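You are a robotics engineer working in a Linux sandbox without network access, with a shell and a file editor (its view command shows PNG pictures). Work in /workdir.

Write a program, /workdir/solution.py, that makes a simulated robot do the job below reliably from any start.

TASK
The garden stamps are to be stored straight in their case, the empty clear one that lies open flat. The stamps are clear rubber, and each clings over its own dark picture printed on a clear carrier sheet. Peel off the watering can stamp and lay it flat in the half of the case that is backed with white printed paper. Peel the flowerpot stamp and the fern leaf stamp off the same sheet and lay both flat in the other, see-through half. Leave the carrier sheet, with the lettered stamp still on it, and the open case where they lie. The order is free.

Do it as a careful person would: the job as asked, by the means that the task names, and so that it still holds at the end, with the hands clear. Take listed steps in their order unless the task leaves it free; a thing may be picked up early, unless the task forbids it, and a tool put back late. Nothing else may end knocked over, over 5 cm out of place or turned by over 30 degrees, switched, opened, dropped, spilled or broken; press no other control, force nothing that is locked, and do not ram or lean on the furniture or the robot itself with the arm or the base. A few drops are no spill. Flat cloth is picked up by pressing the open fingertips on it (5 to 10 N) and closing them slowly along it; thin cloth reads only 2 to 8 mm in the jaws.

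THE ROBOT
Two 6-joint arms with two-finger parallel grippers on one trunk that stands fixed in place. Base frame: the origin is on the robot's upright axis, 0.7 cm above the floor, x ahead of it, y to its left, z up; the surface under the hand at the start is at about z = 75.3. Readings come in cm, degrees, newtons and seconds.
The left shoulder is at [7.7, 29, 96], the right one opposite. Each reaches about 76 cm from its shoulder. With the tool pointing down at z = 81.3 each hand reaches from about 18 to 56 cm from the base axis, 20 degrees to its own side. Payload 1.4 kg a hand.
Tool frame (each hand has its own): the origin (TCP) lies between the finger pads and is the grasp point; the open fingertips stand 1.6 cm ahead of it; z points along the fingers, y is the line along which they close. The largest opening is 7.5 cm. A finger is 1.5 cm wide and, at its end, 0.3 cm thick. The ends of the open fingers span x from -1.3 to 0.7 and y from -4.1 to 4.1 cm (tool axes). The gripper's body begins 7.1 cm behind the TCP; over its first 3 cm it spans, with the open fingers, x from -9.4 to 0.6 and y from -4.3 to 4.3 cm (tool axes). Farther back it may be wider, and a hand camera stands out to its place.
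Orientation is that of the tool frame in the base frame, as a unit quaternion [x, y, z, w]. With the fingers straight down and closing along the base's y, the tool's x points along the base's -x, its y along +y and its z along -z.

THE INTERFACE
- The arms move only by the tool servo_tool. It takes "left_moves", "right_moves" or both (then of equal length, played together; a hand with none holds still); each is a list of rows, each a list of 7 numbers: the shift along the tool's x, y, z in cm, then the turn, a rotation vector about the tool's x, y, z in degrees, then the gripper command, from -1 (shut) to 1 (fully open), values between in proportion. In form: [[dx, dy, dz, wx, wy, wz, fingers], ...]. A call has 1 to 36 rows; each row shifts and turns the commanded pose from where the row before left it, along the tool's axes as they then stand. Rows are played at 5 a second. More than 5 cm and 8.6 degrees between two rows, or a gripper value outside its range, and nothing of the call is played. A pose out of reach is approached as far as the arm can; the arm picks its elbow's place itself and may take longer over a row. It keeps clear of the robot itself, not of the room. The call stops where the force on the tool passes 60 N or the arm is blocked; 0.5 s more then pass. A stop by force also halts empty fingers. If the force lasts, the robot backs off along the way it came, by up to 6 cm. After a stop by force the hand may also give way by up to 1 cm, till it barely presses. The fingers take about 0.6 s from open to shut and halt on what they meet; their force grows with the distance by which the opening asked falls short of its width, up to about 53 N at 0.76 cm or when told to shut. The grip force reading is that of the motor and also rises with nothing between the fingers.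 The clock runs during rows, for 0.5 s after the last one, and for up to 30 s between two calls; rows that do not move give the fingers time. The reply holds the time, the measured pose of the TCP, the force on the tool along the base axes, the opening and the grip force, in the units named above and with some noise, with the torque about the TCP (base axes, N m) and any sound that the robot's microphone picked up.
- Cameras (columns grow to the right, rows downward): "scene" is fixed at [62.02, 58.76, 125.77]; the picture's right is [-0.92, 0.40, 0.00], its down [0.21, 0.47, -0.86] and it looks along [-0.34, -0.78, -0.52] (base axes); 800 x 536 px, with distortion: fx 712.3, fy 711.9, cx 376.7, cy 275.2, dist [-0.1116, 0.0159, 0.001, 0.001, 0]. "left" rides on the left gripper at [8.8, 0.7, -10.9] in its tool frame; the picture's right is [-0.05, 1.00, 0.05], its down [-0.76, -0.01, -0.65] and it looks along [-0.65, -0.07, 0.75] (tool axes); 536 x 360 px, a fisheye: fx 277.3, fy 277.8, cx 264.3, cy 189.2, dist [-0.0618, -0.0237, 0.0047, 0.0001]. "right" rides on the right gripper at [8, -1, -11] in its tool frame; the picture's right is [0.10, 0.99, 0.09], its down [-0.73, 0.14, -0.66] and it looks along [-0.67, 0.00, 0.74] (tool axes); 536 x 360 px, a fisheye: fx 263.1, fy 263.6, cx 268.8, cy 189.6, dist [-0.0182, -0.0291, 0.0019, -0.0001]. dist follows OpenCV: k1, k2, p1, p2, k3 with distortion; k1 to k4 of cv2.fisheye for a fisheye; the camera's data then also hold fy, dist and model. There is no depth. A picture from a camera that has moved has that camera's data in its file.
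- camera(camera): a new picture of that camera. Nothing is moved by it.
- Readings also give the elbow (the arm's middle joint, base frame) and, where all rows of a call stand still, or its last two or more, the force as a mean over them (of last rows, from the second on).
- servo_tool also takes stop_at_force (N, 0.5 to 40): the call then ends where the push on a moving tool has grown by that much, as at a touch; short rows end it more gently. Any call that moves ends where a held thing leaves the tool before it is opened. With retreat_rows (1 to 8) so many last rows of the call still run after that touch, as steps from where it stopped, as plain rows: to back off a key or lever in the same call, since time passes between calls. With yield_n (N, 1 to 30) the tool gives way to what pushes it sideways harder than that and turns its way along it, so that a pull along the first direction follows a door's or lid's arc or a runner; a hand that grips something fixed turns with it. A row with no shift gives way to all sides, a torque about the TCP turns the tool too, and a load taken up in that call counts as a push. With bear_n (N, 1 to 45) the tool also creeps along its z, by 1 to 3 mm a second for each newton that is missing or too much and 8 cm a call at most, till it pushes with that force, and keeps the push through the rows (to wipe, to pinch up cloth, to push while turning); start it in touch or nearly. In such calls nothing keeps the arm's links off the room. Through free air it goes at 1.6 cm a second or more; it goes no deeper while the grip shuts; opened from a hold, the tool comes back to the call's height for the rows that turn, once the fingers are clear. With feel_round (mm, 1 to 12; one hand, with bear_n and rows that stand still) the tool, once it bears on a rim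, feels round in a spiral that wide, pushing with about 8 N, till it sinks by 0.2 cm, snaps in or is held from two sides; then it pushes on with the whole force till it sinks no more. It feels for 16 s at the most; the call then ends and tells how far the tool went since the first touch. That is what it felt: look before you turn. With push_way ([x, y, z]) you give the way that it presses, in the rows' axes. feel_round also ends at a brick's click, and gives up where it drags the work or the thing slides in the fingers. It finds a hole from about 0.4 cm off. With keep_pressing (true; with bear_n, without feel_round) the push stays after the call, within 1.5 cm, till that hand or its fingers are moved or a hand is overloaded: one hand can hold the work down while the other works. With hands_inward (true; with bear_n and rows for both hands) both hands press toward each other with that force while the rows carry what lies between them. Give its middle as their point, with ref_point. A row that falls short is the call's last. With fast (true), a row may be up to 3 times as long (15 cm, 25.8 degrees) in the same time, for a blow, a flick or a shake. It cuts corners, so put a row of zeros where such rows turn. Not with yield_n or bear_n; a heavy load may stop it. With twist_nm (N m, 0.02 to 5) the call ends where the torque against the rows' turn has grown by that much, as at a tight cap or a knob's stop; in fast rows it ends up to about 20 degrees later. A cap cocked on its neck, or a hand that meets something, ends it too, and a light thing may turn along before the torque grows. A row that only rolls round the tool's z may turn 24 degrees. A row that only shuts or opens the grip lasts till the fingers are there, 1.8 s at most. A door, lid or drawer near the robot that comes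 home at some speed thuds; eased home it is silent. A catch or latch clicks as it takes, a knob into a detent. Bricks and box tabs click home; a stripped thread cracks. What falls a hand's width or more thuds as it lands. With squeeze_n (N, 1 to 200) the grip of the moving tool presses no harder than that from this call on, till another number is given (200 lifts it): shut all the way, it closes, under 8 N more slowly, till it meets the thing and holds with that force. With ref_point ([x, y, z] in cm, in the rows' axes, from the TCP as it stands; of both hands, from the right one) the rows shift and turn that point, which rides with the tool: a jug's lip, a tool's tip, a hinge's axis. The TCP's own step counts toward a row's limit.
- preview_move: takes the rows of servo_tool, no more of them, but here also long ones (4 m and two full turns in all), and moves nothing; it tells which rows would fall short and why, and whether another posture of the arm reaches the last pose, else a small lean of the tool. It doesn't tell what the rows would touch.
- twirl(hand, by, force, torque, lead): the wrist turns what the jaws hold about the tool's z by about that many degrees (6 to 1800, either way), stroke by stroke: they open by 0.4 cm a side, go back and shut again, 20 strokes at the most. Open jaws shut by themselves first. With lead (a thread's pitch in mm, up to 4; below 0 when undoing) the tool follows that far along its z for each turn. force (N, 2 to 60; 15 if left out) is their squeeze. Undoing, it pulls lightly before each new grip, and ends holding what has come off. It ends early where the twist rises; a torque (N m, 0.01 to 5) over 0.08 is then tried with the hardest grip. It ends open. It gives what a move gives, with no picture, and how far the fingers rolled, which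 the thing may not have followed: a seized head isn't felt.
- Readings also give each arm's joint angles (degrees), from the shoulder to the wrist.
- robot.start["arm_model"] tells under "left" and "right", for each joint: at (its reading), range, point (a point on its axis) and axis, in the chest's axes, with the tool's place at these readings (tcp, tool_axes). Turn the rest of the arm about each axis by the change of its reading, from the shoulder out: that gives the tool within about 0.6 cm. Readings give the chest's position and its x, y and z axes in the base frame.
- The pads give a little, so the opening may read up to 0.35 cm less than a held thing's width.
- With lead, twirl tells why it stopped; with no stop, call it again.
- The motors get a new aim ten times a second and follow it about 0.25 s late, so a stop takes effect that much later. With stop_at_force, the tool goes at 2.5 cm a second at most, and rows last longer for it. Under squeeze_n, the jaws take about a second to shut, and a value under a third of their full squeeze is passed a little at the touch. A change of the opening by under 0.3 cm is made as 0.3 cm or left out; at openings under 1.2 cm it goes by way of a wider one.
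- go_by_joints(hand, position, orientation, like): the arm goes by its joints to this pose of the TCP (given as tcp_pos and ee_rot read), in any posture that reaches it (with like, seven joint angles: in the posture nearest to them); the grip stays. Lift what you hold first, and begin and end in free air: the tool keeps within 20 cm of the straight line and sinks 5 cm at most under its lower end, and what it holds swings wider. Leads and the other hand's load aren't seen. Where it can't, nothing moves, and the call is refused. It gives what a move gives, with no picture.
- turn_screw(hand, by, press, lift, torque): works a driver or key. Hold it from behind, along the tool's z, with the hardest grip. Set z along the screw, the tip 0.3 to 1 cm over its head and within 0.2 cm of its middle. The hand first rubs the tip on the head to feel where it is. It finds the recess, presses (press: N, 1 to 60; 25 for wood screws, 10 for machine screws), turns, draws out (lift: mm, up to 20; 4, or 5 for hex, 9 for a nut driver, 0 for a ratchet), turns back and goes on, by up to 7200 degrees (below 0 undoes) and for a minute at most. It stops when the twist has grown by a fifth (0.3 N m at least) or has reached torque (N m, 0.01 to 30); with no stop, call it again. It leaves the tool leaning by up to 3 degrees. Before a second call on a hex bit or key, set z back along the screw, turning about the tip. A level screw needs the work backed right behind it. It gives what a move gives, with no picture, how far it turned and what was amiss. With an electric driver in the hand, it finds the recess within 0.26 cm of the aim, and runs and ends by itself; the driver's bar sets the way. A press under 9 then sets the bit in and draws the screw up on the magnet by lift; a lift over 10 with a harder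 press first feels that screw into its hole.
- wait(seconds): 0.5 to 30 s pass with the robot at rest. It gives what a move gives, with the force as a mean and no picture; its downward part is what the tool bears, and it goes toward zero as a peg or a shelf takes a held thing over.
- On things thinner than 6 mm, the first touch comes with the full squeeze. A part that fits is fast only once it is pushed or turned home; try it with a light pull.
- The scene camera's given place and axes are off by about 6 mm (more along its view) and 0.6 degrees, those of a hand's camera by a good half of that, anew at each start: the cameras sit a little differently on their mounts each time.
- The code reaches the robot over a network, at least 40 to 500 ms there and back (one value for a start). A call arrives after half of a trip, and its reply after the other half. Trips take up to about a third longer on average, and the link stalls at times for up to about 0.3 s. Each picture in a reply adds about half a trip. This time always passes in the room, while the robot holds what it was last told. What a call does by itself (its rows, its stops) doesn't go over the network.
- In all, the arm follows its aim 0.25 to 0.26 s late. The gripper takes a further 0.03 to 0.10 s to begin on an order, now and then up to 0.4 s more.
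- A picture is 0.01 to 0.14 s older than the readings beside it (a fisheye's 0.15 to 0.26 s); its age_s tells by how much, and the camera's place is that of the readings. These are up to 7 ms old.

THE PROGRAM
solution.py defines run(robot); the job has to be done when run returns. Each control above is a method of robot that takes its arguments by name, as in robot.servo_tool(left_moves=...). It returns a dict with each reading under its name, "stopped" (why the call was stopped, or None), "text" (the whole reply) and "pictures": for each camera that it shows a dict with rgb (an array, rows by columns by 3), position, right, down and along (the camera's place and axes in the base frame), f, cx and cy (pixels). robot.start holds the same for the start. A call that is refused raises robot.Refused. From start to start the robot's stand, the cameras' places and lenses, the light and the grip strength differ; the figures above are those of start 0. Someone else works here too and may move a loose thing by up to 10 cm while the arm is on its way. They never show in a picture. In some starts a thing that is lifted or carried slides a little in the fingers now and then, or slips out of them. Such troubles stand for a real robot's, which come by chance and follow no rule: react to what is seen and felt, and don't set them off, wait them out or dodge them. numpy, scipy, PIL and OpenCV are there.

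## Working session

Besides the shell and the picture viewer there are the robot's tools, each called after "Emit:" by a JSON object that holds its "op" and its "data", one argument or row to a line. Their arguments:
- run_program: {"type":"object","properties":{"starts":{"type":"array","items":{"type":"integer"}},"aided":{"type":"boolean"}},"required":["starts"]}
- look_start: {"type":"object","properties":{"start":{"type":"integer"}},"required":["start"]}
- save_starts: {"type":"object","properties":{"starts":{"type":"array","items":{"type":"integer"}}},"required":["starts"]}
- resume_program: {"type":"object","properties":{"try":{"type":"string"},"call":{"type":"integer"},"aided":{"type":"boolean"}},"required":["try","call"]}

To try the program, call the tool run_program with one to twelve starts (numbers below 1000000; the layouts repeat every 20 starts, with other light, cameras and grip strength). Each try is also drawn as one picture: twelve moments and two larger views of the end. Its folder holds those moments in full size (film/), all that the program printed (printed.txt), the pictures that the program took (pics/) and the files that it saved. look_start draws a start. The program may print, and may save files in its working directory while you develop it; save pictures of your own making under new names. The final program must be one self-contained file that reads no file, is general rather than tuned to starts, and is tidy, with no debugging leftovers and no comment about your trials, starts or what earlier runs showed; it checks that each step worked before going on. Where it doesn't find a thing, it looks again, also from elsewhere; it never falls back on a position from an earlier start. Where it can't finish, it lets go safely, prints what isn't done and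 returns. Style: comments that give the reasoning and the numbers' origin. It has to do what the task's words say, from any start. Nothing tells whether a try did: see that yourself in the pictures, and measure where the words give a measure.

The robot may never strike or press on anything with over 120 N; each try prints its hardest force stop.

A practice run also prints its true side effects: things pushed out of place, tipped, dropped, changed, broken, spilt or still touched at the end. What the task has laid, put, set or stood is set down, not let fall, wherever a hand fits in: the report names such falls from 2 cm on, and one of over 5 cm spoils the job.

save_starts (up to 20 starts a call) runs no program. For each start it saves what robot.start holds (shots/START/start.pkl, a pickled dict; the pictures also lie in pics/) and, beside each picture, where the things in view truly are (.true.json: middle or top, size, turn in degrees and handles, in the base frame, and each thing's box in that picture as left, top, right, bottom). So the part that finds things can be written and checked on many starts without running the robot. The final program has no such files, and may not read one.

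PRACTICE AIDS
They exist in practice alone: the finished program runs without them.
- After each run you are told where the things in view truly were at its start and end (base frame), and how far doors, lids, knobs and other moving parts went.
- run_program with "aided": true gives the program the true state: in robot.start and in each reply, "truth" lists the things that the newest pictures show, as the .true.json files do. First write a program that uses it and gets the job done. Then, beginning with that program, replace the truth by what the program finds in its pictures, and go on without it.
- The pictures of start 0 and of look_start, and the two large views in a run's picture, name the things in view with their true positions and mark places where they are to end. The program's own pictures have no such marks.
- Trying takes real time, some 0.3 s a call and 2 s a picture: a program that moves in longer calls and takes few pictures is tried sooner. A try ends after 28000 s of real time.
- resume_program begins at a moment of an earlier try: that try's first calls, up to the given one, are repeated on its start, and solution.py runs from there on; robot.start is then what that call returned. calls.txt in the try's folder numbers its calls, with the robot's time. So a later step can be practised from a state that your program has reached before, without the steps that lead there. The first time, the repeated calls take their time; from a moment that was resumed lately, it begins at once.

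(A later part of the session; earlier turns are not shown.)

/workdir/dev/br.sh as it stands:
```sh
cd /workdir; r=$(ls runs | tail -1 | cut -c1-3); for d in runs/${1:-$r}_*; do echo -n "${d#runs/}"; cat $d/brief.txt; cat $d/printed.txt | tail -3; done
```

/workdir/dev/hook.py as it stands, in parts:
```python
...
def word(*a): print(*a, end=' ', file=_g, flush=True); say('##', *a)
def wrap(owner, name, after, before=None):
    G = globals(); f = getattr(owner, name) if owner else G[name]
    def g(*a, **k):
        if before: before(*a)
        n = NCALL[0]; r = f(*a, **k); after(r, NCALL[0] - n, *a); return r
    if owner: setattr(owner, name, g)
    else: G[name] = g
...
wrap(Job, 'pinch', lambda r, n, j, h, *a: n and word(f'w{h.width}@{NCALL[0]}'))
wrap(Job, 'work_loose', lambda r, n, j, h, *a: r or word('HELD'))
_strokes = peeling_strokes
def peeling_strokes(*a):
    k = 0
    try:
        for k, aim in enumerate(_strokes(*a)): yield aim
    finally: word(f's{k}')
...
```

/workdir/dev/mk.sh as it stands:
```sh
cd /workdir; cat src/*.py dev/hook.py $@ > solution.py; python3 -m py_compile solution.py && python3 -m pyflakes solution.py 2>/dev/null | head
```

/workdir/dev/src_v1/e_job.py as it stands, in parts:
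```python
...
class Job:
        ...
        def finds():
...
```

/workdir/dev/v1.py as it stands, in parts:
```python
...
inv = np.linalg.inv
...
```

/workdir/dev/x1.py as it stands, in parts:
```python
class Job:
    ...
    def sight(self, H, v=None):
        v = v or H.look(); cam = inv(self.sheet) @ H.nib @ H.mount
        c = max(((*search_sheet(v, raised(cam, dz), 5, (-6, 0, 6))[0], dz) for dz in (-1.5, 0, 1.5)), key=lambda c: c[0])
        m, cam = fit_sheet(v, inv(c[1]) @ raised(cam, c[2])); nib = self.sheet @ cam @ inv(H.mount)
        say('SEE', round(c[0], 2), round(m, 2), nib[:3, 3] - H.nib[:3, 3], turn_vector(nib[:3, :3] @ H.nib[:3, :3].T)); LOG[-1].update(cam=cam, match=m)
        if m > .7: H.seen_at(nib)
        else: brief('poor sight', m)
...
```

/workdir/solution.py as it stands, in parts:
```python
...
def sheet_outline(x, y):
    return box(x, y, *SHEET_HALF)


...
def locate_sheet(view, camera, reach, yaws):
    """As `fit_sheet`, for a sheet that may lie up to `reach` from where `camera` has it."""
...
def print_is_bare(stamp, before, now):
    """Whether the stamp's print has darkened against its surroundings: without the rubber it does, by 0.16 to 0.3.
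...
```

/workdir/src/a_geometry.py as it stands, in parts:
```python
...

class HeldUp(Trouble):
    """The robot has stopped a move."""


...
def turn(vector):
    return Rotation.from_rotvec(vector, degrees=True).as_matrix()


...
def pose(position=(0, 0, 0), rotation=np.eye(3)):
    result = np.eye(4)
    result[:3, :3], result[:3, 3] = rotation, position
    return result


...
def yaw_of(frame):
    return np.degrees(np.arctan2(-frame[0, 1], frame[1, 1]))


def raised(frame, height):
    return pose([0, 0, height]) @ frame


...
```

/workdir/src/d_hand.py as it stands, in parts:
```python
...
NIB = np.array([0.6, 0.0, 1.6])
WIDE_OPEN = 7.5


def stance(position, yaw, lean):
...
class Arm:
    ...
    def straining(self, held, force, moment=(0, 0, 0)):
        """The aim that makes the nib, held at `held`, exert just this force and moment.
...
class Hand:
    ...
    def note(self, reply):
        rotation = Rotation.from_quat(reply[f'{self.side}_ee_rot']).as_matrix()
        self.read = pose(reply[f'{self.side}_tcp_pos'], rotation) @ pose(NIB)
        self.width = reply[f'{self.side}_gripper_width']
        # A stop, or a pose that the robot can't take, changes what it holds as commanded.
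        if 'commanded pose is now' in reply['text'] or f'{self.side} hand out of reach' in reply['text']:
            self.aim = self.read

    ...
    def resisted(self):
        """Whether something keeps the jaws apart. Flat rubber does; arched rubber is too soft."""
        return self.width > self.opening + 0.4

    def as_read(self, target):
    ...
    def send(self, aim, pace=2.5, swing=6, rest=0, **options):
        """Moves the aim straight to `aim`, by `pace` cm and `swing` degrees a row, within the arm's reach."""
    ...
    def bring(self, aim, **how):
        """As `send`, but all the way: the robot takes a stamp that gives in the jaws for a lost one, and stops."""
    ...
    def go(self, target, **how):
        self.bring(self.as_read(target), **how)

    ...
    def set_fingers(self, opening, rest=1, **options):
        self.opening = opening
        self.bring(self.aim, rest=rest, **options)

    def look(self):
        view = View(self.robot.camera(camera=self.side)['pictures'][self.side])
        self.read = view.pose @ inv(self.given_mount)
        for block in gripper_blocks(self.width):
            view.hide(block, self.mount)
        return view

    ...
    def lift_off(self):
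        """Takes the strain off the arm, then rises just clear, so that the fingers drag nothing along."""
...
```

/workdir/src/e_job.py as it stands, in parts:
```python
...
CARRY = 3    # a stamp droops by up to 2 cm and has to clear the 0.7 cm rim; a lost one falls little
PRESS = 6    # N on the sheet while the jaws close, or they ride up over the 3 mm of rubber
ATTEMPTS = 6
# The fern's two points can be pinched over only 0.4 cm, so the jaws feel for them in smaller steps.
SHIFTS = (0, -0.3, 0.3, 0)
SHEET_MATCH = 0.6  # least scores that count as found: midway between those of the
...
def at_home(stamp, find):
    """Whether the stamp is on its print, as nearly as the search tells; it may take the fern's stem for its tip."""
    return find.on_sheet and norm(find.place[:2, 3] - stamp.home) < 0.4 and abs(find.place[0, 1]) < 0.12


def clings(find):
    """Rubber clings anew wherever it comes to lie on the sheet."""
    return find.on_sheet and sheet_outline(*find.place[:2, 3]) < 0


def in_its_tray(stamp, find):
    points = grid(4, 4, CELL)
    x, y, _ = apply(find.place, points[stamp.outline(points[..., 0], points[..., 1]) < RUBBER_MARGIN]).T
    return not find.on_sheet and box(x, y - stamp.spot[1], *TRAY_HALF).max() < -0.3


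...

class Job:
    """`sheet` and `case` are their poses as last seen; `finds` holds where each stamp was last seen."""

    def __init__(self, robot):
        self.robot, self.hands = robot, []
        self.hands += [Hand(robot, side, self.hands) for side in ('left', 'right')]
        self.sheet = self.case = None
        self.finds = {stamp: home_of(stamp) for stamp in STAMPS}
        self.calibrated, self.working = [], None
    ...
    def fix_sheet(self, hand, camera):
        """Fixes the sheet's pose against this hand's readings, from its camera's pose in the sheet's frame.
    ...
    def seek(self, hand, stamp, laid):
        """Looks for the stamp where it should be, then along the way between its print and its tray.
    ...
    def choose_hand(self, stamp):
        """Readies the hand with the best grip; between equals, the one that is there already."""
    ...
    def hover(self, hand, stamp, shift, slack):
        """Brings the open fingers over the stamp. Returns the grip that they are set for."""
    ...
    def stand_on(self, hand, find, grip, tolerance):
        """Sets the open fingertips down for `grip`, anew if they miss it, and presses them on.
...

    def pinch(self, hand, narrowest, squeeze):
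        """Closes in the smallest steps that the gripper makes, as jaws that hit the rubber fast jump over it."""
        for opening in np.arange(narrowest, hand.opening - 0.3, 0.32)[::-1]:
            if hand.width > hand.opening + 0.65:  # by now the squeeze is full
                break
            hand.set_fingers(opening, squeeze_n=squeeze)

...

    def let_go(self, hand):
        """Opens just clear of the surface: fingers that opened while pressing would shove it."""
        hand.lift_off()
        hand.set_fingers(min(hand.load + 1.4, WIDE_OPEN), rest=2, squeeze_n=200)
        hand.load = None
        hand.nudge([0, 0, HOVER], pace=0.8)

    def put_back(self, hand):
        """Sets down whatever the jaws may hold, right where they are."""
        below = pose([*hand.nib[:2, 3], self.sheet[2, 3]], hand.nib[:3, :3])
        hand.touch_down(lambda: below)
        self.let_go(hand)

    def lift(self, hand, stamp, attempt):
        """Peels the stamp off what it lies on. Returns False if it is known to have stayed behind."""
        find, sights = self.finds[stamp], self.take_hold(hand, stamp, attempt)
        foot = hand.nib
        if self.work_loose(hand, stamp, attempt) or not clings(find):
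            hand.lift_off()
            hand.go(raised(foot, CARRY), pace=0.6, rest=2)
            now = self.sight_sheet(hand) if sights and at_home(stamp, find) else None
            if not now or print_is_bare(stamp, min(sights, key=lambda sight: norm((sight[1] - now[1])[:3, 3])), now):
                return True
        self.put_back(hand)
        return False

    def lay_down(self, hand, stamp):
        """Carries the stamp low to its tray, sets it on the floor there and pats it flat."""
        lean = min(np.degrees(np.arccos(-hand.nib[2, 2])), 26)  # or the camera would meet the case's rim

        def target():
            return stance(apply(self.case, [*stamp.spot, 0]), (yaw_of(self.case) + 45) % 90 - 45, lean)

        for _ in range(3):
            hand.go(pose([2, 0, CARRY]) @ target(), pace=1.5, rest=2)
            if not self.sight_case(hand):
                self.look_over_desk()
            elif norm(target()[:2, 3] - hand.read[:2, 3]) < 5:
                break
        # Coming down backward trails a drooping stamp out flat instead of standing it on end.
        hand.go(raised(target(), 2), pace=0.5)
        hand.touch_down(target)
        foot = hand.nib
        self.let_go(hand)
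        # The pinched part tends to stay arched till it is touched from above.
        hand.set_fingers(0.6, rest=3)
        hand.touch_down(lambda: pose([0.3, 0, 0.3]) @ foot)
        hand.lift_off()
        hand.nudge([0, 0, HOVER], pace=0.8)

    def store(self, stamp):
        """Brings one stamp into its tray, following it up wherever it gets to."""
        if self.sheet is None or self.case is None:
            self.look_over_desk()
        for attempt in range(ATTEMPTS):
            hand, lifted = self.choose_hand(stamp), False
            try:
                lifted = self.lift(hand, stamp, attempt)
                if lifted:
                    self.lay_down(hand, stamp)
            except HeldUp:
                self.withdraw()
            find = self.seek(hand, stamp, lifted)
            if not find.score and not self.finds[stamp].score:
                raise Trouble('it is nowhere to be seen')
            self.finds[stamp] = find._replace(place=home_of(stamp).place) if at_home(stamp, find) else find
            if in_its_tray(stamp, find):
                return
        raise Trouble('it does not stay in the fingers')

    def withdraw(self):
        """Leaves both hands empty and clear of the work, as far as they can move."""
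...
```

```bash
cd /workdir && mkdir -p dev/src_v3 && cp src/*.py dev/src_v3/ && python3 - <<'E'
import re
p='src/d_hand.py'; s=open(p).read()
s=s.replace("""        self.width = reply[f'{self.side}_gripper_width']
""","""        self.width, self.grip_force = reply[f'{self.side}_gripper_width'], reply[f'{self.side}_grip_force']
""")
s=s.replace("""        return self.width > self.opening + 0.4
""","""        return self.width > self.opening + 0.15 and self.grip_force > 7  # sliding fingertips cost up to 6 N
""")
open(p,'w').write(s)
p='src/e_job.py'; s=open(p).read()
s=s.replace("ATTEMPTS = 6\n","ATTEMPTS = 8\n").replace("SHIFTS = (0, -0.3, 0.3, 0)","SHIFTS = (0, -0.3, 0.3)")
a,b=s.index("def clings"),s.index("def in_its_tray")
s=s[:a]+'''def may_cling(find):
    """Rubber clings anew wherever it is pressed onto the sheet."""
    return find.on_sheet and sheet_outline(*find.place[:2, 3]) < 0


'''+s[b:]
a,b=s.index("def peeling_strokes"),s.index("class Job")
s=s[:a]+'''def peeling_strokes(arm, stamp, foot, attempt):
    """Aims that work a pinched stamp loose, ever harder. `foot` is where the nib stands.

    A straight pull would lift sheet and mat along with the stamp. So the fingertips keep holding
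    the sheet down and prise an edge of the stamp up against it.
    """
    heading = turn([0, 0, yaw_of(foot)])
    if stamp.slim:
        # Rolling onto one fingertip raises the other end, which yields at 50 to 100 N cm. The square
        # stem slips less than the round tip; the light press keeps the arm from leaping at the release.
        for side in (1, -1) if attempt % 3 == 2 else (-1, 1):
            for moment in range(30, 131, 10):
                yield arm.straining(foot, (0, 0, -PRESS / 3), heading @ [side * moment, 0, 0])
    else:  # rocking on the nib bends the pinched edge up; it yields at 7 to 10 degrees
        for tip in (7, 0, 8, 0, 10, 0, 12, 0):
            yield arm.straining(pose(foot[:3, 3], turn(heading @ [0, -tip, 0]) @ foot[:3, :3]), (0, 0, -PRESS))


'''+s[b:]
a,b=s.index("    def pinch("),s.index("    def let_go(")
s=s[:a]+'''    def pinch(self, hand, stamp, attempt):
        """Closes till the stamp is squeezed or, if it is loose, arches and holds by its spring.

        Jaws that hit the rubber fast or hard climb over it, most of all over the fern's points.
        So they close in the gripper's smallest steps, and try another squeeze after a failure.
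        """
        narrowest, squeeze = (0.63 * hand.load, 12) if stamp.slim else (hand.load - 0.8, (30, 45, 20)[attempt % 3])
        for opening in np.arange(narrowest, hand.opening - 0.3, 0.32)[::-1]:
            hand.set_fingers(opening, squeeze_n=squeeze)
            if hand.resisted and hand.width - opening > 0.15 + squeeze / JAW_STIFFNESS:
                break

    def take_hold(self, hand, stamp, attempt):
        """Stands the fingers astride the stamp and pinches it. Returns the sights of the sheet on the way."""
        find = self.finds[stamp]
        for shift in SHIFTS:
            # After a failed pinch the stamp's place is less certain, so the jaws open wider.
            grip = self.hover(hand, stamp, shift, 1.0 if attempt else 0.6)
            sights = self.stand_on(hand, find, grip, 0.15 if stamp.slim else 0.25)
            hand.load = grip.width
            self.pinch(hand, stamp, attempt)
            if not (stamp.slim and may_cling(find) and hand.resisted and hand.width < grip.width - 0.15):
                return sights
            self.let_go(hand)  # the jaws have passed the fern's points and met its sloping shoulders
        raise Setback('the jaws miss it')

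    def work_loose(self, hand, stamp, attempt):
        """Works at the pinched stamp till it gives way between the jaws."""
        foot = hand.read
        for aim in peeling_strokes(hand.arm, stamp, foot, attempt):
            hand.send(aim, pace=0.4, swing=1.5, rest=7 if stamp.slim else 0)  # given time, it yields to less
            if not hand.resisted:
                break
        if stamp.slim:  # back on both tips, so that neither rides over the loose fern
            hand.bring(hand.arm.straining(foot, (0, 0, -PRESS / 2)), pace=0.4, swing=1.5)
            self.pinch(hand, stamp, attempt)

'''+s[b:]
a,b=s.index("    def lift(self"),s.index("    def lay_down(")
s=s[:a]+'''    def came_away(self, hand, stamp, sights):
        """Whether the raised hand has parted the stamp from the sheet, as far as its camera can tell."""
        view = hand.look()
        match, camera = locate_sheet(view, inv(self.sheet) @ hand.camera, 5, (-6, 0, 6))
        if match < SHEET_MATCH:
            return not hand.resisted
        if hand.resisted and (camera @ inv(hand.mount))[2, 3] < 1:  # the sheet has come up with it
            return False
        self.fix_sheet(hand, camera)
        if not (sights and at_home(stamp, self.finds[stamp])):
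            return True
        return print_is_bare(stamp, min(sights, key=lambda sight: norm((sight[1] - camera)[:3, 3])), (view, camera))

    def lift(self, hand, stamp, attempt):
        """Peels the stamp off what it lies on."""
        sights = self.take_hold(hand, stamp, attempt)
        foot, on_sheet = hand.nib, may_cling(self.finds[stamp])
        if on_sheet and hand.resisted:
            self.work_loose(hand, stamp, attempt)
        hand.lift_off()
        hand.go(raised(foot, CARRY), pace=0.6, rest=2)
        if on_sheet and not self.came_away(hand, stamp, sights):
            self.put_back(hand)
            raise Setback('it stays on the sheet')

'''+s[b:]
a,b=s.index("            hand, lifted = self.choose_hand"),s.index("            find = self.seek(hand, stamp, lifted)")
s=s[:a]+'''            hand, lifted = self.choose_hand(stamp), False
            try:
                self.lift(hand, stamp, attempt)
                lifted = True
                self.lay_down(hand, stamp)
            except HeldUp:
                self.withdraw()
            except Setback:
                pass
'''+s[b:]
open(p,'w').write(s)
p='src/a_geometry.py'; s=open(p).read()
s=s.replace('''class HeldUp(Trouble):''','''class Setback(Trouble):
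    """One attempt at a stamp has failed."""


class HeldUp(Trouble):''')
open(p,'w').write(s)
p='src/d_hand.py'; s=open(p).read()
s=s.replace("WIDE_OPEN = 7.5\n","WIDE_OPEN = 7.5\nJAW_STIFFNESS = 53 / 0.76  # N for each cm by which the jaws are kept from the opening asked\n")
open(p,'w').write(s)
p='dev/hook.py'; s=open(p).read()
s=s.replace("wrap(Job, 'work_loose', lambda r, n, j, h, *a: r or word('HELD'))","wrap(Job, 'work_loose', lambda r, n, j, h, *a: h.resisted and word('HELD'))\nwrap(Job, 'came_away', lambda r, n, j, h, *a: r or word('STAYED'))")
open(p,'w').write(s)
E
grep -n "clings(" src/*.py; cat dev/x6.py; sh dev/mk.sh; python3 -c "exec(open('solution.py').read())"; rm -f say.txt brief.txt
```

```text
# drops each stamp once, part way through the carry
_lay = Job.lay_down; DROPPED = set(); SEED = 0
def lay_down(self, hand, stamp):
    if stamp not in DROPPED:
        DROPPED.add(stamp)
        k = int(abs(FIRST[NM['sheet']]['centre'][1]) * 10) + SEED
        x = [-4.0, -6.8, -9.0, -2.0, -11.5][(k + STAMPS.index(stamp)) % 5]
        a, b = hand.nib[:3, 3], apply(self.case, [*stamp.spot, CARRY])
        xa, xb = apply(inv(self.sheet), a)[0], apply(inv(self.sheet), b)[0]
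        s = max((x - xa) / (xb - xa), 0)
        hand.go(pose(a + s * (b - a), hand.nib[:3, :3]), pace=1.5)
        o = hand.opening; hand.set_fingers(hand.load + 1.2, rest=3); hand.set_fingers(o, rest=2)
        hand.look(); word('DROP', *state(Spy.subject).split()[:4], '\n     ')
    return _lay(self, hand, stamp)
Job.lay_down = lay_down
```

Emit:
{"op": "run_program", "data": {
  "starts": [9,44,42,57,40,46],
  "aided": true
}}

```text
start 9: the program ran to its end; ended at 1189 s after 877 calls; force stops 0; side effects: none; picture: runs/031_start9/film.png
truly, at the start (base frame, cm): watering can stamp middle [58.7, 12.7, 75.6], turned 4.0 degrees; garden stamp case cover tray top [40.9, 13.4, 75.5], turned -86.0 degrees; flowerpot stamp middle [57.6, 1.8, 75.6], turned 4.0 degrees; garden stamp case base tray top [42.0, -1.5, 75.5], turned -86.0 degrees; fern stamp middle [61.7, 3.5, 75.6], turned 4.0 degrees; garden stamp case middle [42.0, -1.6, 75.6], turned -86.0 degrees; garden stamp case lid middle [40.9, 14.0, 75.5], turned to 90.0 degrees (shut 0.0, open 90.0); garden stamp case sleeve middle [40.9, 13.5, 75.3], turned to -0.0 degrees (shut 0.0, open 5.0); garden stamp case spine middle [41.4, 6.0, 75.3], turned to 90.0 degrees (shut 0.0, open 90.0); watering can stamp sheet middle [59.4, 7.8, 75.4], turned 4.0 degrees; thank-you stamp middle [59.3, 8.4, 75.6], turned 4.0 degrees
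truly, at the end (base frame, cm): watering can stamp middle [40.4, 13.2, 75.7], turned 3.0 degrees; garden stamp case cover tray top [41.0, 13.2, 75.5], turned -86.0 degrees; flowerpot stamp middle [40.4, -1.2, 75.6], turned 104.0 degrees; garden stamp case base tray top [42.0, -1.6, 75.5], turned -86.0 degrees; fern stamp middle [45.6, -1.1, 75.7], turned 4.0 degrees; garden stamp case lid middle [41.0, 13.9, 75.5], turned to 90.0 degrees (shut 0.0, open 90.0); garden stamp case sleeve middle [41.0, 13.4, 75.3], turned to -0.0 degrees (shut 0.0, open 5.0); garden stamp case spine middle [41.5, 5.8, 75.3], turned to 90.0 degrees (shut 0.0, open 90.0); garden stamp case middle [42.0, -1.8, 75.6], turned -86.0 degrees; cardstock sheet middle [62.5, 33.1, 75.2], its own corners [[53.4, 39.2, 75.2], [53.6, 26.5, 75.2], [71.7, 26.9, 75.2], [71.5, 39.6, 75.2]], 100% lying open; thank-you stamp middle [58.3, 7.4, 75.6], turned 7.0 degrees; watering can stamp sheet middle [58.3, 6.8, 75.4], turned 7.0 degrees; cardstock sheet middle [61.9, 48.6, 75.2], its own corners [[52.3, 53.9, 75.2], [53.6, 41.3, 75.2], [71.6, 43.2, 75.2], [70.3, 55.8, 75.2]], 100% lying open
truly, parts that move: garden stamp case lid turns from 0 (shut) to 90 (open) degrees: 90 at the start, 90 to 90 on the way, 90 at the end; garden stamp case sleeve turns from 0 (shut) to 5 (open) degrees: -0 at the start, -0 to -0 on the way, -0 at the end; garden stamp case spine turns from 0 (shut) to 90 (open) degrees: 90 at the start, 90 to 90 on the way, 90 at the end; tea stamp case spine turns from 0 (shut) to 90 (open) degrees: -0 at the start, -0 to -0 on the way, -0 at the end; tea stamp case sleeve turns from 0 (shut) to 5 (open) degrees: -0 at the start, -0 to -0 on the way, -0 at the end

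start 44: the program ran to its end; ended at 778 s after 511 calls; force stops 0; side effects: none; picture: runs/031_start44/film.png
truly, at the start (base frame, cm): watering can stamp middle [60.1, 10.0, 77.3], turned 6.0 degrees; garden stamp case cover tray top [42.2, 10.0, 77.2], turned -84.0 degrees; flowerpot stamp middle [59.3, -1.0, 77.3], turned 6.0 degrees; garden stamp case base tray top [43.8, -4.8, 77.2], turned -84.0 degrees; fern stamp middle [63.4, 0.9, 77.3], turned 6.0 degrees; garden stamp case lid middle [42.2, 10.6, 77.2], turned to 90.0 degrees (shut 0.0, open 90.0); garden stamp case sleeve middle [42.2, 10.2, 77.0], turned to -0.0 degrees (shut 0.0, open 5.0); garden stamp case middle [43.8, -4.9, 77.3], turned -84.0 degrees; garden stamp case spine middle [43.0, 2.7, 77.1], turned to 90.0 degrees (shut 0.0, open 90.0); thank-you stamp middle [60.8, 5.6, 77.3], turned 6.0 degrees; watering can stamp sheet middle [60.9, 5.0, 77.2], turned 6.0 degrees; cardstock sheet middle [63.2, 30.4, 77.0], its own corners [[53.9, 36.3, 77.0], [54.5, 23.6, 77.0], [72.6, 24.6, 77.0], [71.9, 37.2, 77.0]], 100% lying open; cardstock sheet middle [62.1, 45.9, 77.0], its own corners [[52.3, 50.9, 77.0], [54.0, 38.3, 77.0], [71.9, 40.9, 77.0], [70.2, 53.4, 77.0]], 100% lying open
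truly, at the end (base frame, cm): watering can stamp middle [41.6, 11.4, 77.4], turned 5.0 degrees; garden stamp case cover tray top [43.1, 10.1, 77.3], turned -84.0 degrees; flowerpot stamp middle [42.2, -5.1, 77.4], turned 6.0 degrees; garden stamp case base tray top [44.7, -4.7, 77.2], turned -84.0 degrees; fern stamp middle [47.9, -4.5, 77.4], turned 3.0 degrees; garden stamp case lid middle [43.0, 10.7, 77.2], turned to 90.0 degrees (shut 0.0, open 90.0); garden stamp case sleeve middle [43.1, 10.2, 77.0], turned to -0.0 degrees (shut 0.0, open 5.0); garden stamp case middle [44.7, -4.9, 77.3], turned -84.0 degrees; garden stamp case spine middle [43.9, 2.7, 77.1], turned to 90.0 degrees (shut 0.0, open 90.0); cardstock sheet middle [63.2, 30.4, 77.0], its own corners [[53.9, 36.3, 77.0], [54.5, 23.6, 77.0], [72.6, 24.6, 77.0], [71.9, 37.2, 77.0]], 100% lying open; cardstock sheet middle [62.1, 45.9, 77.0], its own corners [[52.3, 50.9, 77.0], [54.0, 38.3, 77.0], [71.9, 40.9, 77.0], [70.2, 53.4, 77.0]], 100% lying open; thank-you stamp middle [60.8, 5.4, 77.4], turned 6.0 degrees; watering can stamp sheet middle [60.9, 4.8, 77.2], turned 6.0 degrees
truly, parts that move: garden stamp case lid turns from 0 (shut) to 90 (open) degrees: 90 at the start, 90 to 90 on the way, 90 at the end; garden stamp case sleeve turns from 0 (shut) to 5 (open) degrees: -0 at the start, -0 to -0 on the way, -0 at the end; garden stamp case spine turns from 0 (shut) to 90 (open) degrees: 90 at the start, 90 to 90 on the way, 90 at the end; tea stamp case spine turns from 0 (shut) to 90 (open) degrees: -0 at the start, -0 to -0 on the way, -0 at the end; tea stamp case sleeve turns from 0 (shut) to 5 (open) degrees: -0 at the start, -0 to -0 on the way, -0 at the end

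start 42: the program ran to its end; ended at 341 s after 258 calls; force stops 0; side effects: none; picture: runs/031_start42/film.png
truly, at the start (base frame, cm): watering can stamp middle [62.1, 8.3, 76.1], turned 5.0 degrees; garden stamp case cover tray top [44.3, 8.8, 76.1], turned -85.0 degrees; flowerpot stamp middle [61.0, -2.6, 76.1], turned 5.0 degrees; garden stamp case base tray top [45.5, -6.1, 76.1], turned -85.0 degrees; fern stamp middle [65.2, -0.9, 76.1], turned 5.0 degrees; garden stamp case lid middle [44.2, 9.4, 76.0], turned to 90.0 degrees (shut 0.0, open 90.0); garden stamp case sleeve middle [44.3, 8.9, 75.8], turned to -0.0 degrees (shut 0.0, open 5.0); garden stamp case spine middle [44.9, 1.4, 75.9], turned to 90.0 degrees (shut 0.0, open 90.0); garden stamp case middle [45.5, -6.2, 76.1], turned -85.0 degrees; thank-you stamp middle [62.7, 3.9, 76.1], turned 5.0 degrees; watering can stamp sheet middle [62.8, 3.3, 76.0], turned 5.0 degrees; cardstock sheet middle [65.8, 28.7, 75.8], its own corners [[56.6, 34.8, 75.8], [56.9, 22.1, 75.8], [75.0, 22.5, 75.8], [74.6, 35.2, 75.8]], 100% lying open
truly, at the end (base frame, cm): watering can stamp middle [44.1, 8.9, 76.2], turned 10.0 degrees; garden stamp case cover tray top [43.6, 9.5, 76.1], turned -86.0 degrees; flowerpot stamp middle [42.0, -5.8, 76.2], turned 4.0 degrees; garden stamp case base tray top [44.5, -5.4, 76.1], turned -86.0 degrees; fern stamp middle [47.2, -5.4, 76.2], turned 3.0 degrees; garden stamp case lid middle [43.5, 10.1, 76.0], turned to 90.0 degrees (shut 0.0, open 90.0); garden stamp case sleeve middle [43.6, 9.6, 75.8], turned to -0.0 degrees (shut 0.0, open 5.0); garden stamp case middle [44.6, -5.5, 76.1], turned -86.0 degrees; garden stamp case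 spine middle [44.1, 2.1, 75.9], turned to 90.0 degrees (shut 0.0, open 90.0); cardstock sheet middle [65.8, 28.7, 75.8], its own corners [[56.6, 34.8, 75.8], [56.9, 22.1, 75.8], [75.0, 22.5, 75.8], [74.6, 35.2, 75.8]], 100% lying open; cardstock sheet middle [65.0, 44.1, 75.8], its own corners [[55.3, 49.4, 75.8], [56.8, 36.8, 75.8], [74.8, 38.9, 75.8], [73.3, 51.5, 75.8]], 100% lying open; thank-you stamp middle [62.9, 3.1, 76.2], turned 6.0 degrees
truly, parts that move: garden stamp case lid turns from 0 (shut) to 90 (open) degrees: 90 at the start, 90 to 90 on the way, 90 at the end; garden stamp case sleeve turns from 0 (shut) to 5 (open) degrees: -0 at the start, -0 to -0 on the way, -0 at the end; garden stamp case spine turns from 0 (shut) to 90 (open) degrees: 90 at the start, 90 to 90 on the way, 90 at the end; tea stamp case spine turns from 0 (shut) to 90 (open) degrees: -0 at the start, -0 to -0 on the way, -0 at the end; tea stamp case sleeve turns from 0 (shut) to 5 (open) degrees: -0 at the start, -0 to -0 on the way, -0 at the end

start 57: the program ran to its end; ended at 465 s after 335 calls; force stops 0; side effects: none; picture: runs/031_start57/film.png
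truly, at the start (base frame, cm): watering can stamp middle [62.7, 5.3, 75.7], turned -4.0 degrees; garden stamp case cover tray top [45.1, 8.5, 75.6], turned -94.0 degrees; flowerpot stamp middle [59.9, -5.3, 75.7], turned -4.0 degrees; garden stamp case base tray top [44.0, -6.3, 75.6], turned -94.0 degrees; fern stamp middle [64.3, -4.2, 75.7], turned -4.0 degrees; garden stamp case middle [44.0, -6.5, 75.7], turned -94.0 degrees; garden stamp case spine middle [44.6, 1.2, 75.4], turned to 90.0 degrees (shut 0.0, open 90.0); garden stamp case sleeve middle [45.1, 8.7, 75.4], turned to -0.0 degrees (shut 0.0, open 5.0); garden stamp case lid middle [45.2, 9.2, 75.6], turned to 90.0 degrees (shut 0.0, open 90.0); watering can stamp sheet middle [62.5, 0.3, 75.5], turned -4.0 degrees; thank-you stamp middle [62.6, 0.9, 75.7], turned -4.0 degrees
truly, at the end (base frame, cm): watering can stamp middle [44.2, 8.8, 75.8], turned -4.0 degrees; garden stamp case cover tray top [44.3, 8.8, 75.6], turned -94.0 degrees; flowerpot stamp middle [40.8, -6.1, 75.8], turned -3.0 degrees; garden stamp case base tray top [43.4, -6.1, 75.6], turned -94.0 degrees; fern stamp middle [46.7, -6.6, 75.8], turned -5.0 degrees; garden stamp case lid middle [44.4, 9.4, 75.6], turned to 90.0 degrees (shut 0.0, open 90.0); garden stamp case sleeve middle [44.3, 8.9, 75.4], turned to -0.0 degrees (shut 0.0, open 5.0); garden stamp case middle [43.4, -6.2, 75.7], turned -94.0 degrees; garden stamp case spine middle [43.9, 1.4, 75.4], turned to 90.0 degrees (shut 0.0, open 90.0); cardstock sheet middle [69.4, 24.8, 75.3], its own corners [[61.3, 32.3, 75.3], [59.6, 19.7, 75.3], [77.6, 17.4, 75.3], [79.2, 30.0, 75.3]], 100% lying open
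truly, parts that move: garden stamp case spine turns from 0 (shut) to 90 (open) degrees: 90 at the start, 90 to 90 on the way, 90 at the end; garden stamp case sleeve turns from 0 (shut) to 5 (open) degrees: -0 at the start, -0 to -0 on the way, -0 at the end; garden stamp case lid turns from 0 (shut) to 90 (open) degrees: 90 at the start, 90 to 90 on the way, 90 at the end; tea stamp case spine turns from 0 (shut) to 90 (open) degrees: -0 at the start, -0 to -0 on the way, -0 at the end; tea stamp case sleeve turns from 0 (shut) to 5 (open) degrees: -0 at the start, -0 to -0 on the way, -0 at the end

start 40: the program ran to its end; ended at 576 s after 322 calls; force stops 0; side effects: none; picture: runs/031_start40/film.png
truly, at the start (base frame, cm): watering can stamp middle [56.4, 7.4, 75.7], turned 3.0 degrees; garden stamp case cover tray top [38.6, 8.5, 75.6], turned -87.0 degrees; flowerpot stamp middle [55.0, -3.5, 75.7], turned 3.0 degrees; garden stamp case base tray top [39.3, -6.4, 75.6], turned -87.0 degrees; fern stamp middle [59.1, -1.8, 75.7], turned 3.0 degrees; garden stamp case lid middle [38.6, 9.1, 75.6], turned to 90.0 degrees (shut 0.0, open 90.0); garden stamp case sleeve middle [38.6, 8.7, 75.4], turned to -0.0 degrees (shut 0.0, open 5.0); garden stamp case middle [39.3, -6.5, 75.7], turned -87.0 degrees; garden stamp case spine middle [38.9, 1.1, 75.4], turned to 90.0 degrees (shut 0.0, open 90.0); thank-you stamp middle [56.9, 3.0, 75.7], turned 3.0 degrees; watering can stamp sheet middle [56.9, 2.4, 75.5], turned 3.0 degrees; cardstock sheet middle [60.8, 27.6, 75.4], its own corners [[51.8, 34.1, 75.4], [51.7, 21.4, 75.4], [69.8, 21.2, 75.4], [69.9, 33.9, 75.4]], 100% lying open; desk mat middle [74.2, 3.2, 75.4],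 turned -87.0 degrees; cardstock sheet middle [60.6, 43.1, 75.4], its own corners [[51.1, 48.8, 75.4], [52.1, 36.1, 75.4], [70.1, 37.5, 75.4], [69.1, 50.2, 75.4]], 100% lying open; tea stamp case spine middle [75.8, -22.8, 76.7], turned to -0.0 degrees (shut 0.0, open 90.0); tea stamp case sleeve middle [76.1, -29.4, 77.4], turned to -0.0 degrees (shut 0.0, open 5.0)
truly, at the end (base frame, cm): watering can stamp middle [37.6, 8.5, 75.8], turned 2.0 degrees; garden stamp case cover tray top [39.0, 8.2, 75.6], turned -89.0 degrees; flowerpot stamp middle [37.2, -6.8, 75.8], turned 1.0 degrees; garden stamp case base tray top [39.4, -6.7, 75.6], turned -89.0 degrees; fern stamp middle [42.9, -6.8, 75.8], turned 3.0 degrees; garden stamp case lid middle [39.0, 8.8, 75.6], turned to 90.0 degrees (shut 0.0, open 90.0); garden stamp case sleeve middle [39.0, 8.3, 75.4], turned to -0.0 degrees (shut 0.0, open 5.0); garden stamp case middle [39.4, -6.8, 75.7], turned -89.0 degrees; garden stamp case spine middle [39.2, 0.8, 75.4], turned to 90.0 degrees (shut 0.0, open 90.0); cardstock sheet middle [60.8, 27.6, 75.4], its own corners [[51.8, 34.1, 75.4], [51.7, 21.4, 75.4], [69.8, 21.2, 75.4], [69.9, 33.9, 75.4]], 100% lying open; cardstock sheet middle [60.6, 43.1, 75.4], its own corners [[51.1, 48.8, 75.4], [52.1, 36.1, 75.4], [70.1, 37.5, 75.4], [69.1, 50.2, 75.4]], 100% lying open; thank-you stamp middle [56.3, 1.7, 75.7], turned 4.0 degrees; watering can stamp sheet middle [56.3, 1.1, 75.6], turned 4.0 degrees
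truly, parts that move: garden stamp case lid turns from 0 (shut) to 90 (open) degrees: 90 at the start, 90 to 90 on the way, 90 at the end; garden stamp case sleeve turns from 0 (shut) to 5 (open) degrees: -0 at the start, -0 to -0 on the way, -0 at the end; garden stamp case spine turns from 0 (shut) to 90 (open) degrees: 90 at the start, 90 to 90 on the way, 90 at the end; tea stamp case spine turns from 0 (shut) to 90 (open) degrees: -0 at the start, -0 to -0 on the way, -0 at the end; tea stamp case sleeve turns from 0 (shut) to 5 (open) degrees: -0 at the start, -0 to -0 on the way, -0 at the end; tea stamp case lid turns from 0 (shut) to 90 (open) degrees: -0 at the start, -0 to -0 on the way, -0 at the end; butterfly stamp case spine turns from 0 (shut) to 90 (open) degrees: 0 at the start, 0 to 0 on the way, 0 at the end

start 46: the program ran to its end; ended at 406 s after 267 calls; force stops 0; side effects: none; picture: runs/031_start46/film.png
truly, at the start (base frame, cm): watering can stamp middle [58.0, -1.4, 76.9], turned 1.0 degrees; garden stamp case cover tray top [40.2, 0.0, 76.8], turned -89.0 degrees; flowerpot stamp middle [56.3, -12.3, 76.9], turned 1.0 degrees; garden stamp case base tray top [40.6, -14.9, 76.8], turned -89.0 degrees; fern stamp middle [60.5, -10.8, 76.9], turned 1.0 degrees; garden stamp case middle [40.6, -15.0, 76.9], turned -89.0 degrees; garden stamp case lid middle [40.2, 0.6, 76.8], turned to 90.0 degrees (shut 0.0, open 90.0); garden stamp case sleeve middle [40.2, 0.1, 76.6], turned to -0.0 degrees (shut 0.0, open 5.0); garden stamp case spine middle [40.4, -7.4, 76.7], turned to 90.0 degrees (shut 0.0, open 90.0); watering can stamp sheet middle [58.4, -6.4, 76.8], turned 1.0 degrees; thank-you stamp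 middle [58.4, -5.8, 76.9], turned 1.0 degrees; cardstock sheet middle [62.7, 18.7, 76.6], its own corners [[53.9, 25.3, 76.6], [53.5, 12.6, 76.6], [71.6, 12.1, 76.6], [71.9, 24.8, 76.6]], 100% lying open; tea stamp case spine middle [76.8, -32.0, 77.9], turned to -0.0 degrees (shut 0.0, open 90.0); cardstock sheet middle [62.8, 34.2, 76.6], its own corners [[53.4, 40.0, 76.6], [54.2, 27.3, 76.6], [72.3, 28.4, 76.6], [71.5, 41.1, 76.6]], 100% lying open
truly, at the end (base frame, cm): watering can stamp middle [39.9, -1.2, 77.0], turned 1.0 degrees; garden stamp case cover tray top [39.7, -1.0, 76.8], turned -89.0 degrees; flowerpot stamp middle [36.7, -15.8, 77.0], turned 0.0 degrees; garden stamp case base tray top [40.0, -15.8, 76.8], turned -89.0 degrees; fern stamp middle [43.5, -16.1, 77.0], turned -1.0 degrees; garden stamp case middle [40.1, -16.0, 76.9], turned -89.0 degrees; garden stamp case spine middle [39.9, -8.4, 76.7], turned to 90.0 degrees (shut 0.0, open 90.0); garden stamp case sleeve middle [39.7, -0.8, 76.6], turned to -0.0 degrees (shut 0.0, open 5.0); garden stamp case lid middle [39.7, -0.3, 76.8], turned to 90.0 degrees (shut 0.0, open 90.0); cardstock sheet middle [62.8, 34.2, 76.6], its own corners [[53.4, 40.0, 76.6], [54.2, 27.3, 76.6], [72.3, 28.4, 76.6], [71.5, 41.1, 76.6]], 100% lying open; cardstock sheet middle [62.7, 18.7, 76.6], its own corners [[53.9, 25.3, 76.6], [53.5, 12.6, 76.6], [71.6, 12.1, 76.6], [71.9, 24.8, 76.6]], 100% lying open; watering can stamp sheet middle [58.4, -6.5, 76.8], turned 1.0 degrees; thank-you stamp middle [58.4, -5.9, 76.9], turned 1.0 degrees
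truly, parts that move: garden stamp case lid turns from 0 (shut) to 90 (open) degrees: 90 at the start, 90 to 90 on the way, 90 at the end; garden stamp case sleeve turns from 0 (shut) to 5 (open) degrees: -0 at the start, -0 to -0 on the way, -0 at the end; garden stamp case spine turns from 0 (shut) to 90 (open) degrees: 90 at the start, 90 to 90 on the way, 90 at the end; tea stamp case spine turns from 0 (shut) to 90 (open) degrees: -0 at the start, -0 to -0 on the way, -0 at the end
```

```bash
cd /workdir; sh dev/br.sh
```

```text
031_start40
0 can: cal0.05 | l13 n20 x0.06 w3.34@34 s2 bare z2.9-4.9 C@80 0.62(-1.9,7.5,-0) DONE sh0.0,0.3,0.1 
80 pot: cal0.05 | r18 n37 x-0.05 w3.01@130 s2 bare z2.9-4.2 C@175 0.75(-2.6,-7.5,-0) DONE sh-0.2,0.1,0.1 
175 fern: | r30 n18 x-0.06 w5.29@202 | r28 n20 x0.03 w5.21@233 | r29 n18 x-0.09 w5.52@263 s2 w3.45@272 bare z2.0-4.0 C@319 0.76(3.5,-7.7,-0) DONE sh-0.6,-1.3,0.1 
END t0 z0.1-0.4 t0 z0.1-0.4 t0 z0.1-0.4 case 0.1,-0.3,0.0 
 031_start42
0 can: cal0.05 | l28 n22 x0.14 w3.33@36 s2 bare z0.9-5.5 C@82 0.68(-0.6,6.7,5) DONE sh0.2,0.1,0.0 
82 pot: cal0.05 | r34 n24 x0.05 w3.01@119 s2 bare z3.5-4.7 C@167 0.76(-3.0,-7.7,-0) DONE sh0.4,0.0,0.0 
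167 fern: | r47 n22 x-0.04 w5.5@197 s1 w3.36@205 bare z1.6-3.7 case0.58 C@255 0.77(2.5,-7.8,-0) DONE sh0.1,-0.8,0.0 
END t0 z0.1-0.4 t0 z0.1-0.4 t0 z0.1-0.4 case -0.9,0.7,0.0 
 031_start44
0 can: cal0.05 | l24 n22 x0.19 w3.33@38 s4 bare z0.9-5.0 C@88 0.71(-2.2,8.9,-0) DONE sh0.0,0.0,0.0 
88 pot: cal0.09 | r28 n16 x0.00 w2.99@117 s2 COVERED z0.0-0.3 STAYED S@144 0.89(-1.5,-5.5,35) TRUE pot(-1.7,-5.4) y35 t0 | r32 n50 x-0.12 w3.0@204 s2 C@254 0.77(-2.7,-7.5,-0) DONE sh0.0,0.0,0.0 
254 fern: | r41 n16 x0.11 w5.43@278 s0 w5.1@281 HELD COVERED z0.0-0.3 STAYED S@304 0.78(2.0,-4.3,180) TRUE fern(2.0,-4.3) y0 t0 | r41 n20 x-0.04 w5.53@332 s1 w4.97@337 HELD COVERED z0.0-0.3 STAYED S@360 0.79(2.0,-4.5,-0) TRUE fern(2.1,-4.3) y0 t0 | r42 n80 x0.10 w5.53@448 s3 w3.42@458 bare z1.7-3.7 case0.58 C@508 0.76(3.2,-7.7,-5) DONE sh0.0,-0.2,0.0 
END t0 z0.0-0.3 t0 z0.0-0.3 t0 z0.0-0.3 case 0.9,0.0,0.0 
 031_start46
0 can: cal0.06 | r30 n24 x-0.18 w3.28@38 s2 bare z2.0-5.5 C@87 0.59(-0.3,7.5,-5) C@89 0.53(-0.4,7.5,-5) . . . C@97 0.67(-1.4,7.3,5) DONE sh0.0,-0.1,0.0 
97 pot: | r16 n26 x-0.02 w3.0@131 s2 bare z2.8-4.0 C@179 0.74(-3.6,-7.4,-5) DONE sh0.0,0.0,0.0 
179 fern: | r30 n24 x0.12 w5.52@209 s4 w3.48@220 bare z1.9-3.9 C@264 0.71(3.4,-7.9,-0) DONE sh0.0,-0.1,0.0 
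END t0 z0.0-0.3 t0 z0.0-0.3 t0 z0.0-0.3 case -0.5,-1.0,0.0 
 031_start57
0 can: cal0.09 | l32 n24 x0.00 w3.29@38 s2 bare z1.1-5.3 C@86 0.64(-0.7,8.0,-5) DONE sh0.1,0.0,0.1 
86 pot: cal0.06 | r30 n26 x0.01 w3.02@125 s1 LEFT@128:lift_off bare z1.5-2.7 C@172 0.80(-3.0,-7.5,-0) DONE sh0.2,0.1,0.1 
172 fern: | r42 n22 x-0.06 w5.51@200 s6 w3.46@214 COVERED z0.1-0.4 STAYED S@244 0.87(2.1,-4.3,-179) TRUE fern(2.1,-4.3) y0 t0 | r41 n26 x0.11 w5.51@278 s1 w3.26@286 bare z1.2-3.3 case0.58 C@332 0.71(3.2,-7.7,-0) DONE sh0.5,-1.4,0.1 
END t0 z0.1-0.4 t0 z0.1-0.4 t0 z0.1-0.4 case -0.6,0.3,0.0 
 031_start9
0 can: cal0.05 | l13 n37 x0.03 w3.33@51 s4 bare z2.8-4.7 C@102 0.84(-1.4,7.7,-0) DONE sh0.0,0.0,0.0 
102 pot: | l25 n18 x-0.06 w3.0@130 s2 COVERED z0.0-0.3 STAYED S@156 0.83(-1.4,-5.7,35) TRUE pot(-1.5,-5.5) y31 t0 | l26 n24 x0.28 w3.07@190 s7 HELD . C@249 0.49(-4.6,-6.2,90) S@251 0.73(-0.6,-5.6,135) TRUE pot(-0.7,-5.8) y29 t0 | l24 n20 x0.29 w3.18@280 s7 HELD STAYED LEFT@299:touch_down S@310 0.73(-0.6,-6.0,29) TRUE pot(-0.7,-5.8) y29 t0 cal0.14 cal0.10 cal0.25 | r29 n18 x-0.07 w3.0@348 s0 . . S@401 0.70(-0.7,-5.9,31) TRUE pot(-0.7,-5.8) y29 t0 | l26 n22 x-0.03 w1.74@435 . . S@484 0.74(-0.7,-5.9,34) TRUE pot(-0.7,-5.8) y29 t0 | l25 n16 x-0.07 w1.78@508 . . S@558 0.74(-0.6,-5.9,32) TRUE pot(-0.7,-5.9) y29 t0 | r30 n22 x0.14 w3.03@594 s1 LEFT@597:lift_off . . S@648 0.67(0.2,-5.6,56) TRUE pot(0.2,-5.4) y59 t7 | l23 n20 x0.05 w1.66@684 C@731 0.77(-2.1,-7.0,-0) DONE sh-1.3,0.4,0.0 
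731 fern: | l32 n73 x0.14 w5.51@814 s5 w3.29@826 bare z2.4-4.4 C@874 0.78(3.5,-7.2,-0) DONE sh-1.1,-1.0,0.0 
END t0 z0.1-0.4 t0 z0.1-0.4 t0 z0.1-0.4 case 0.0,-0.2,0.0 
 
```

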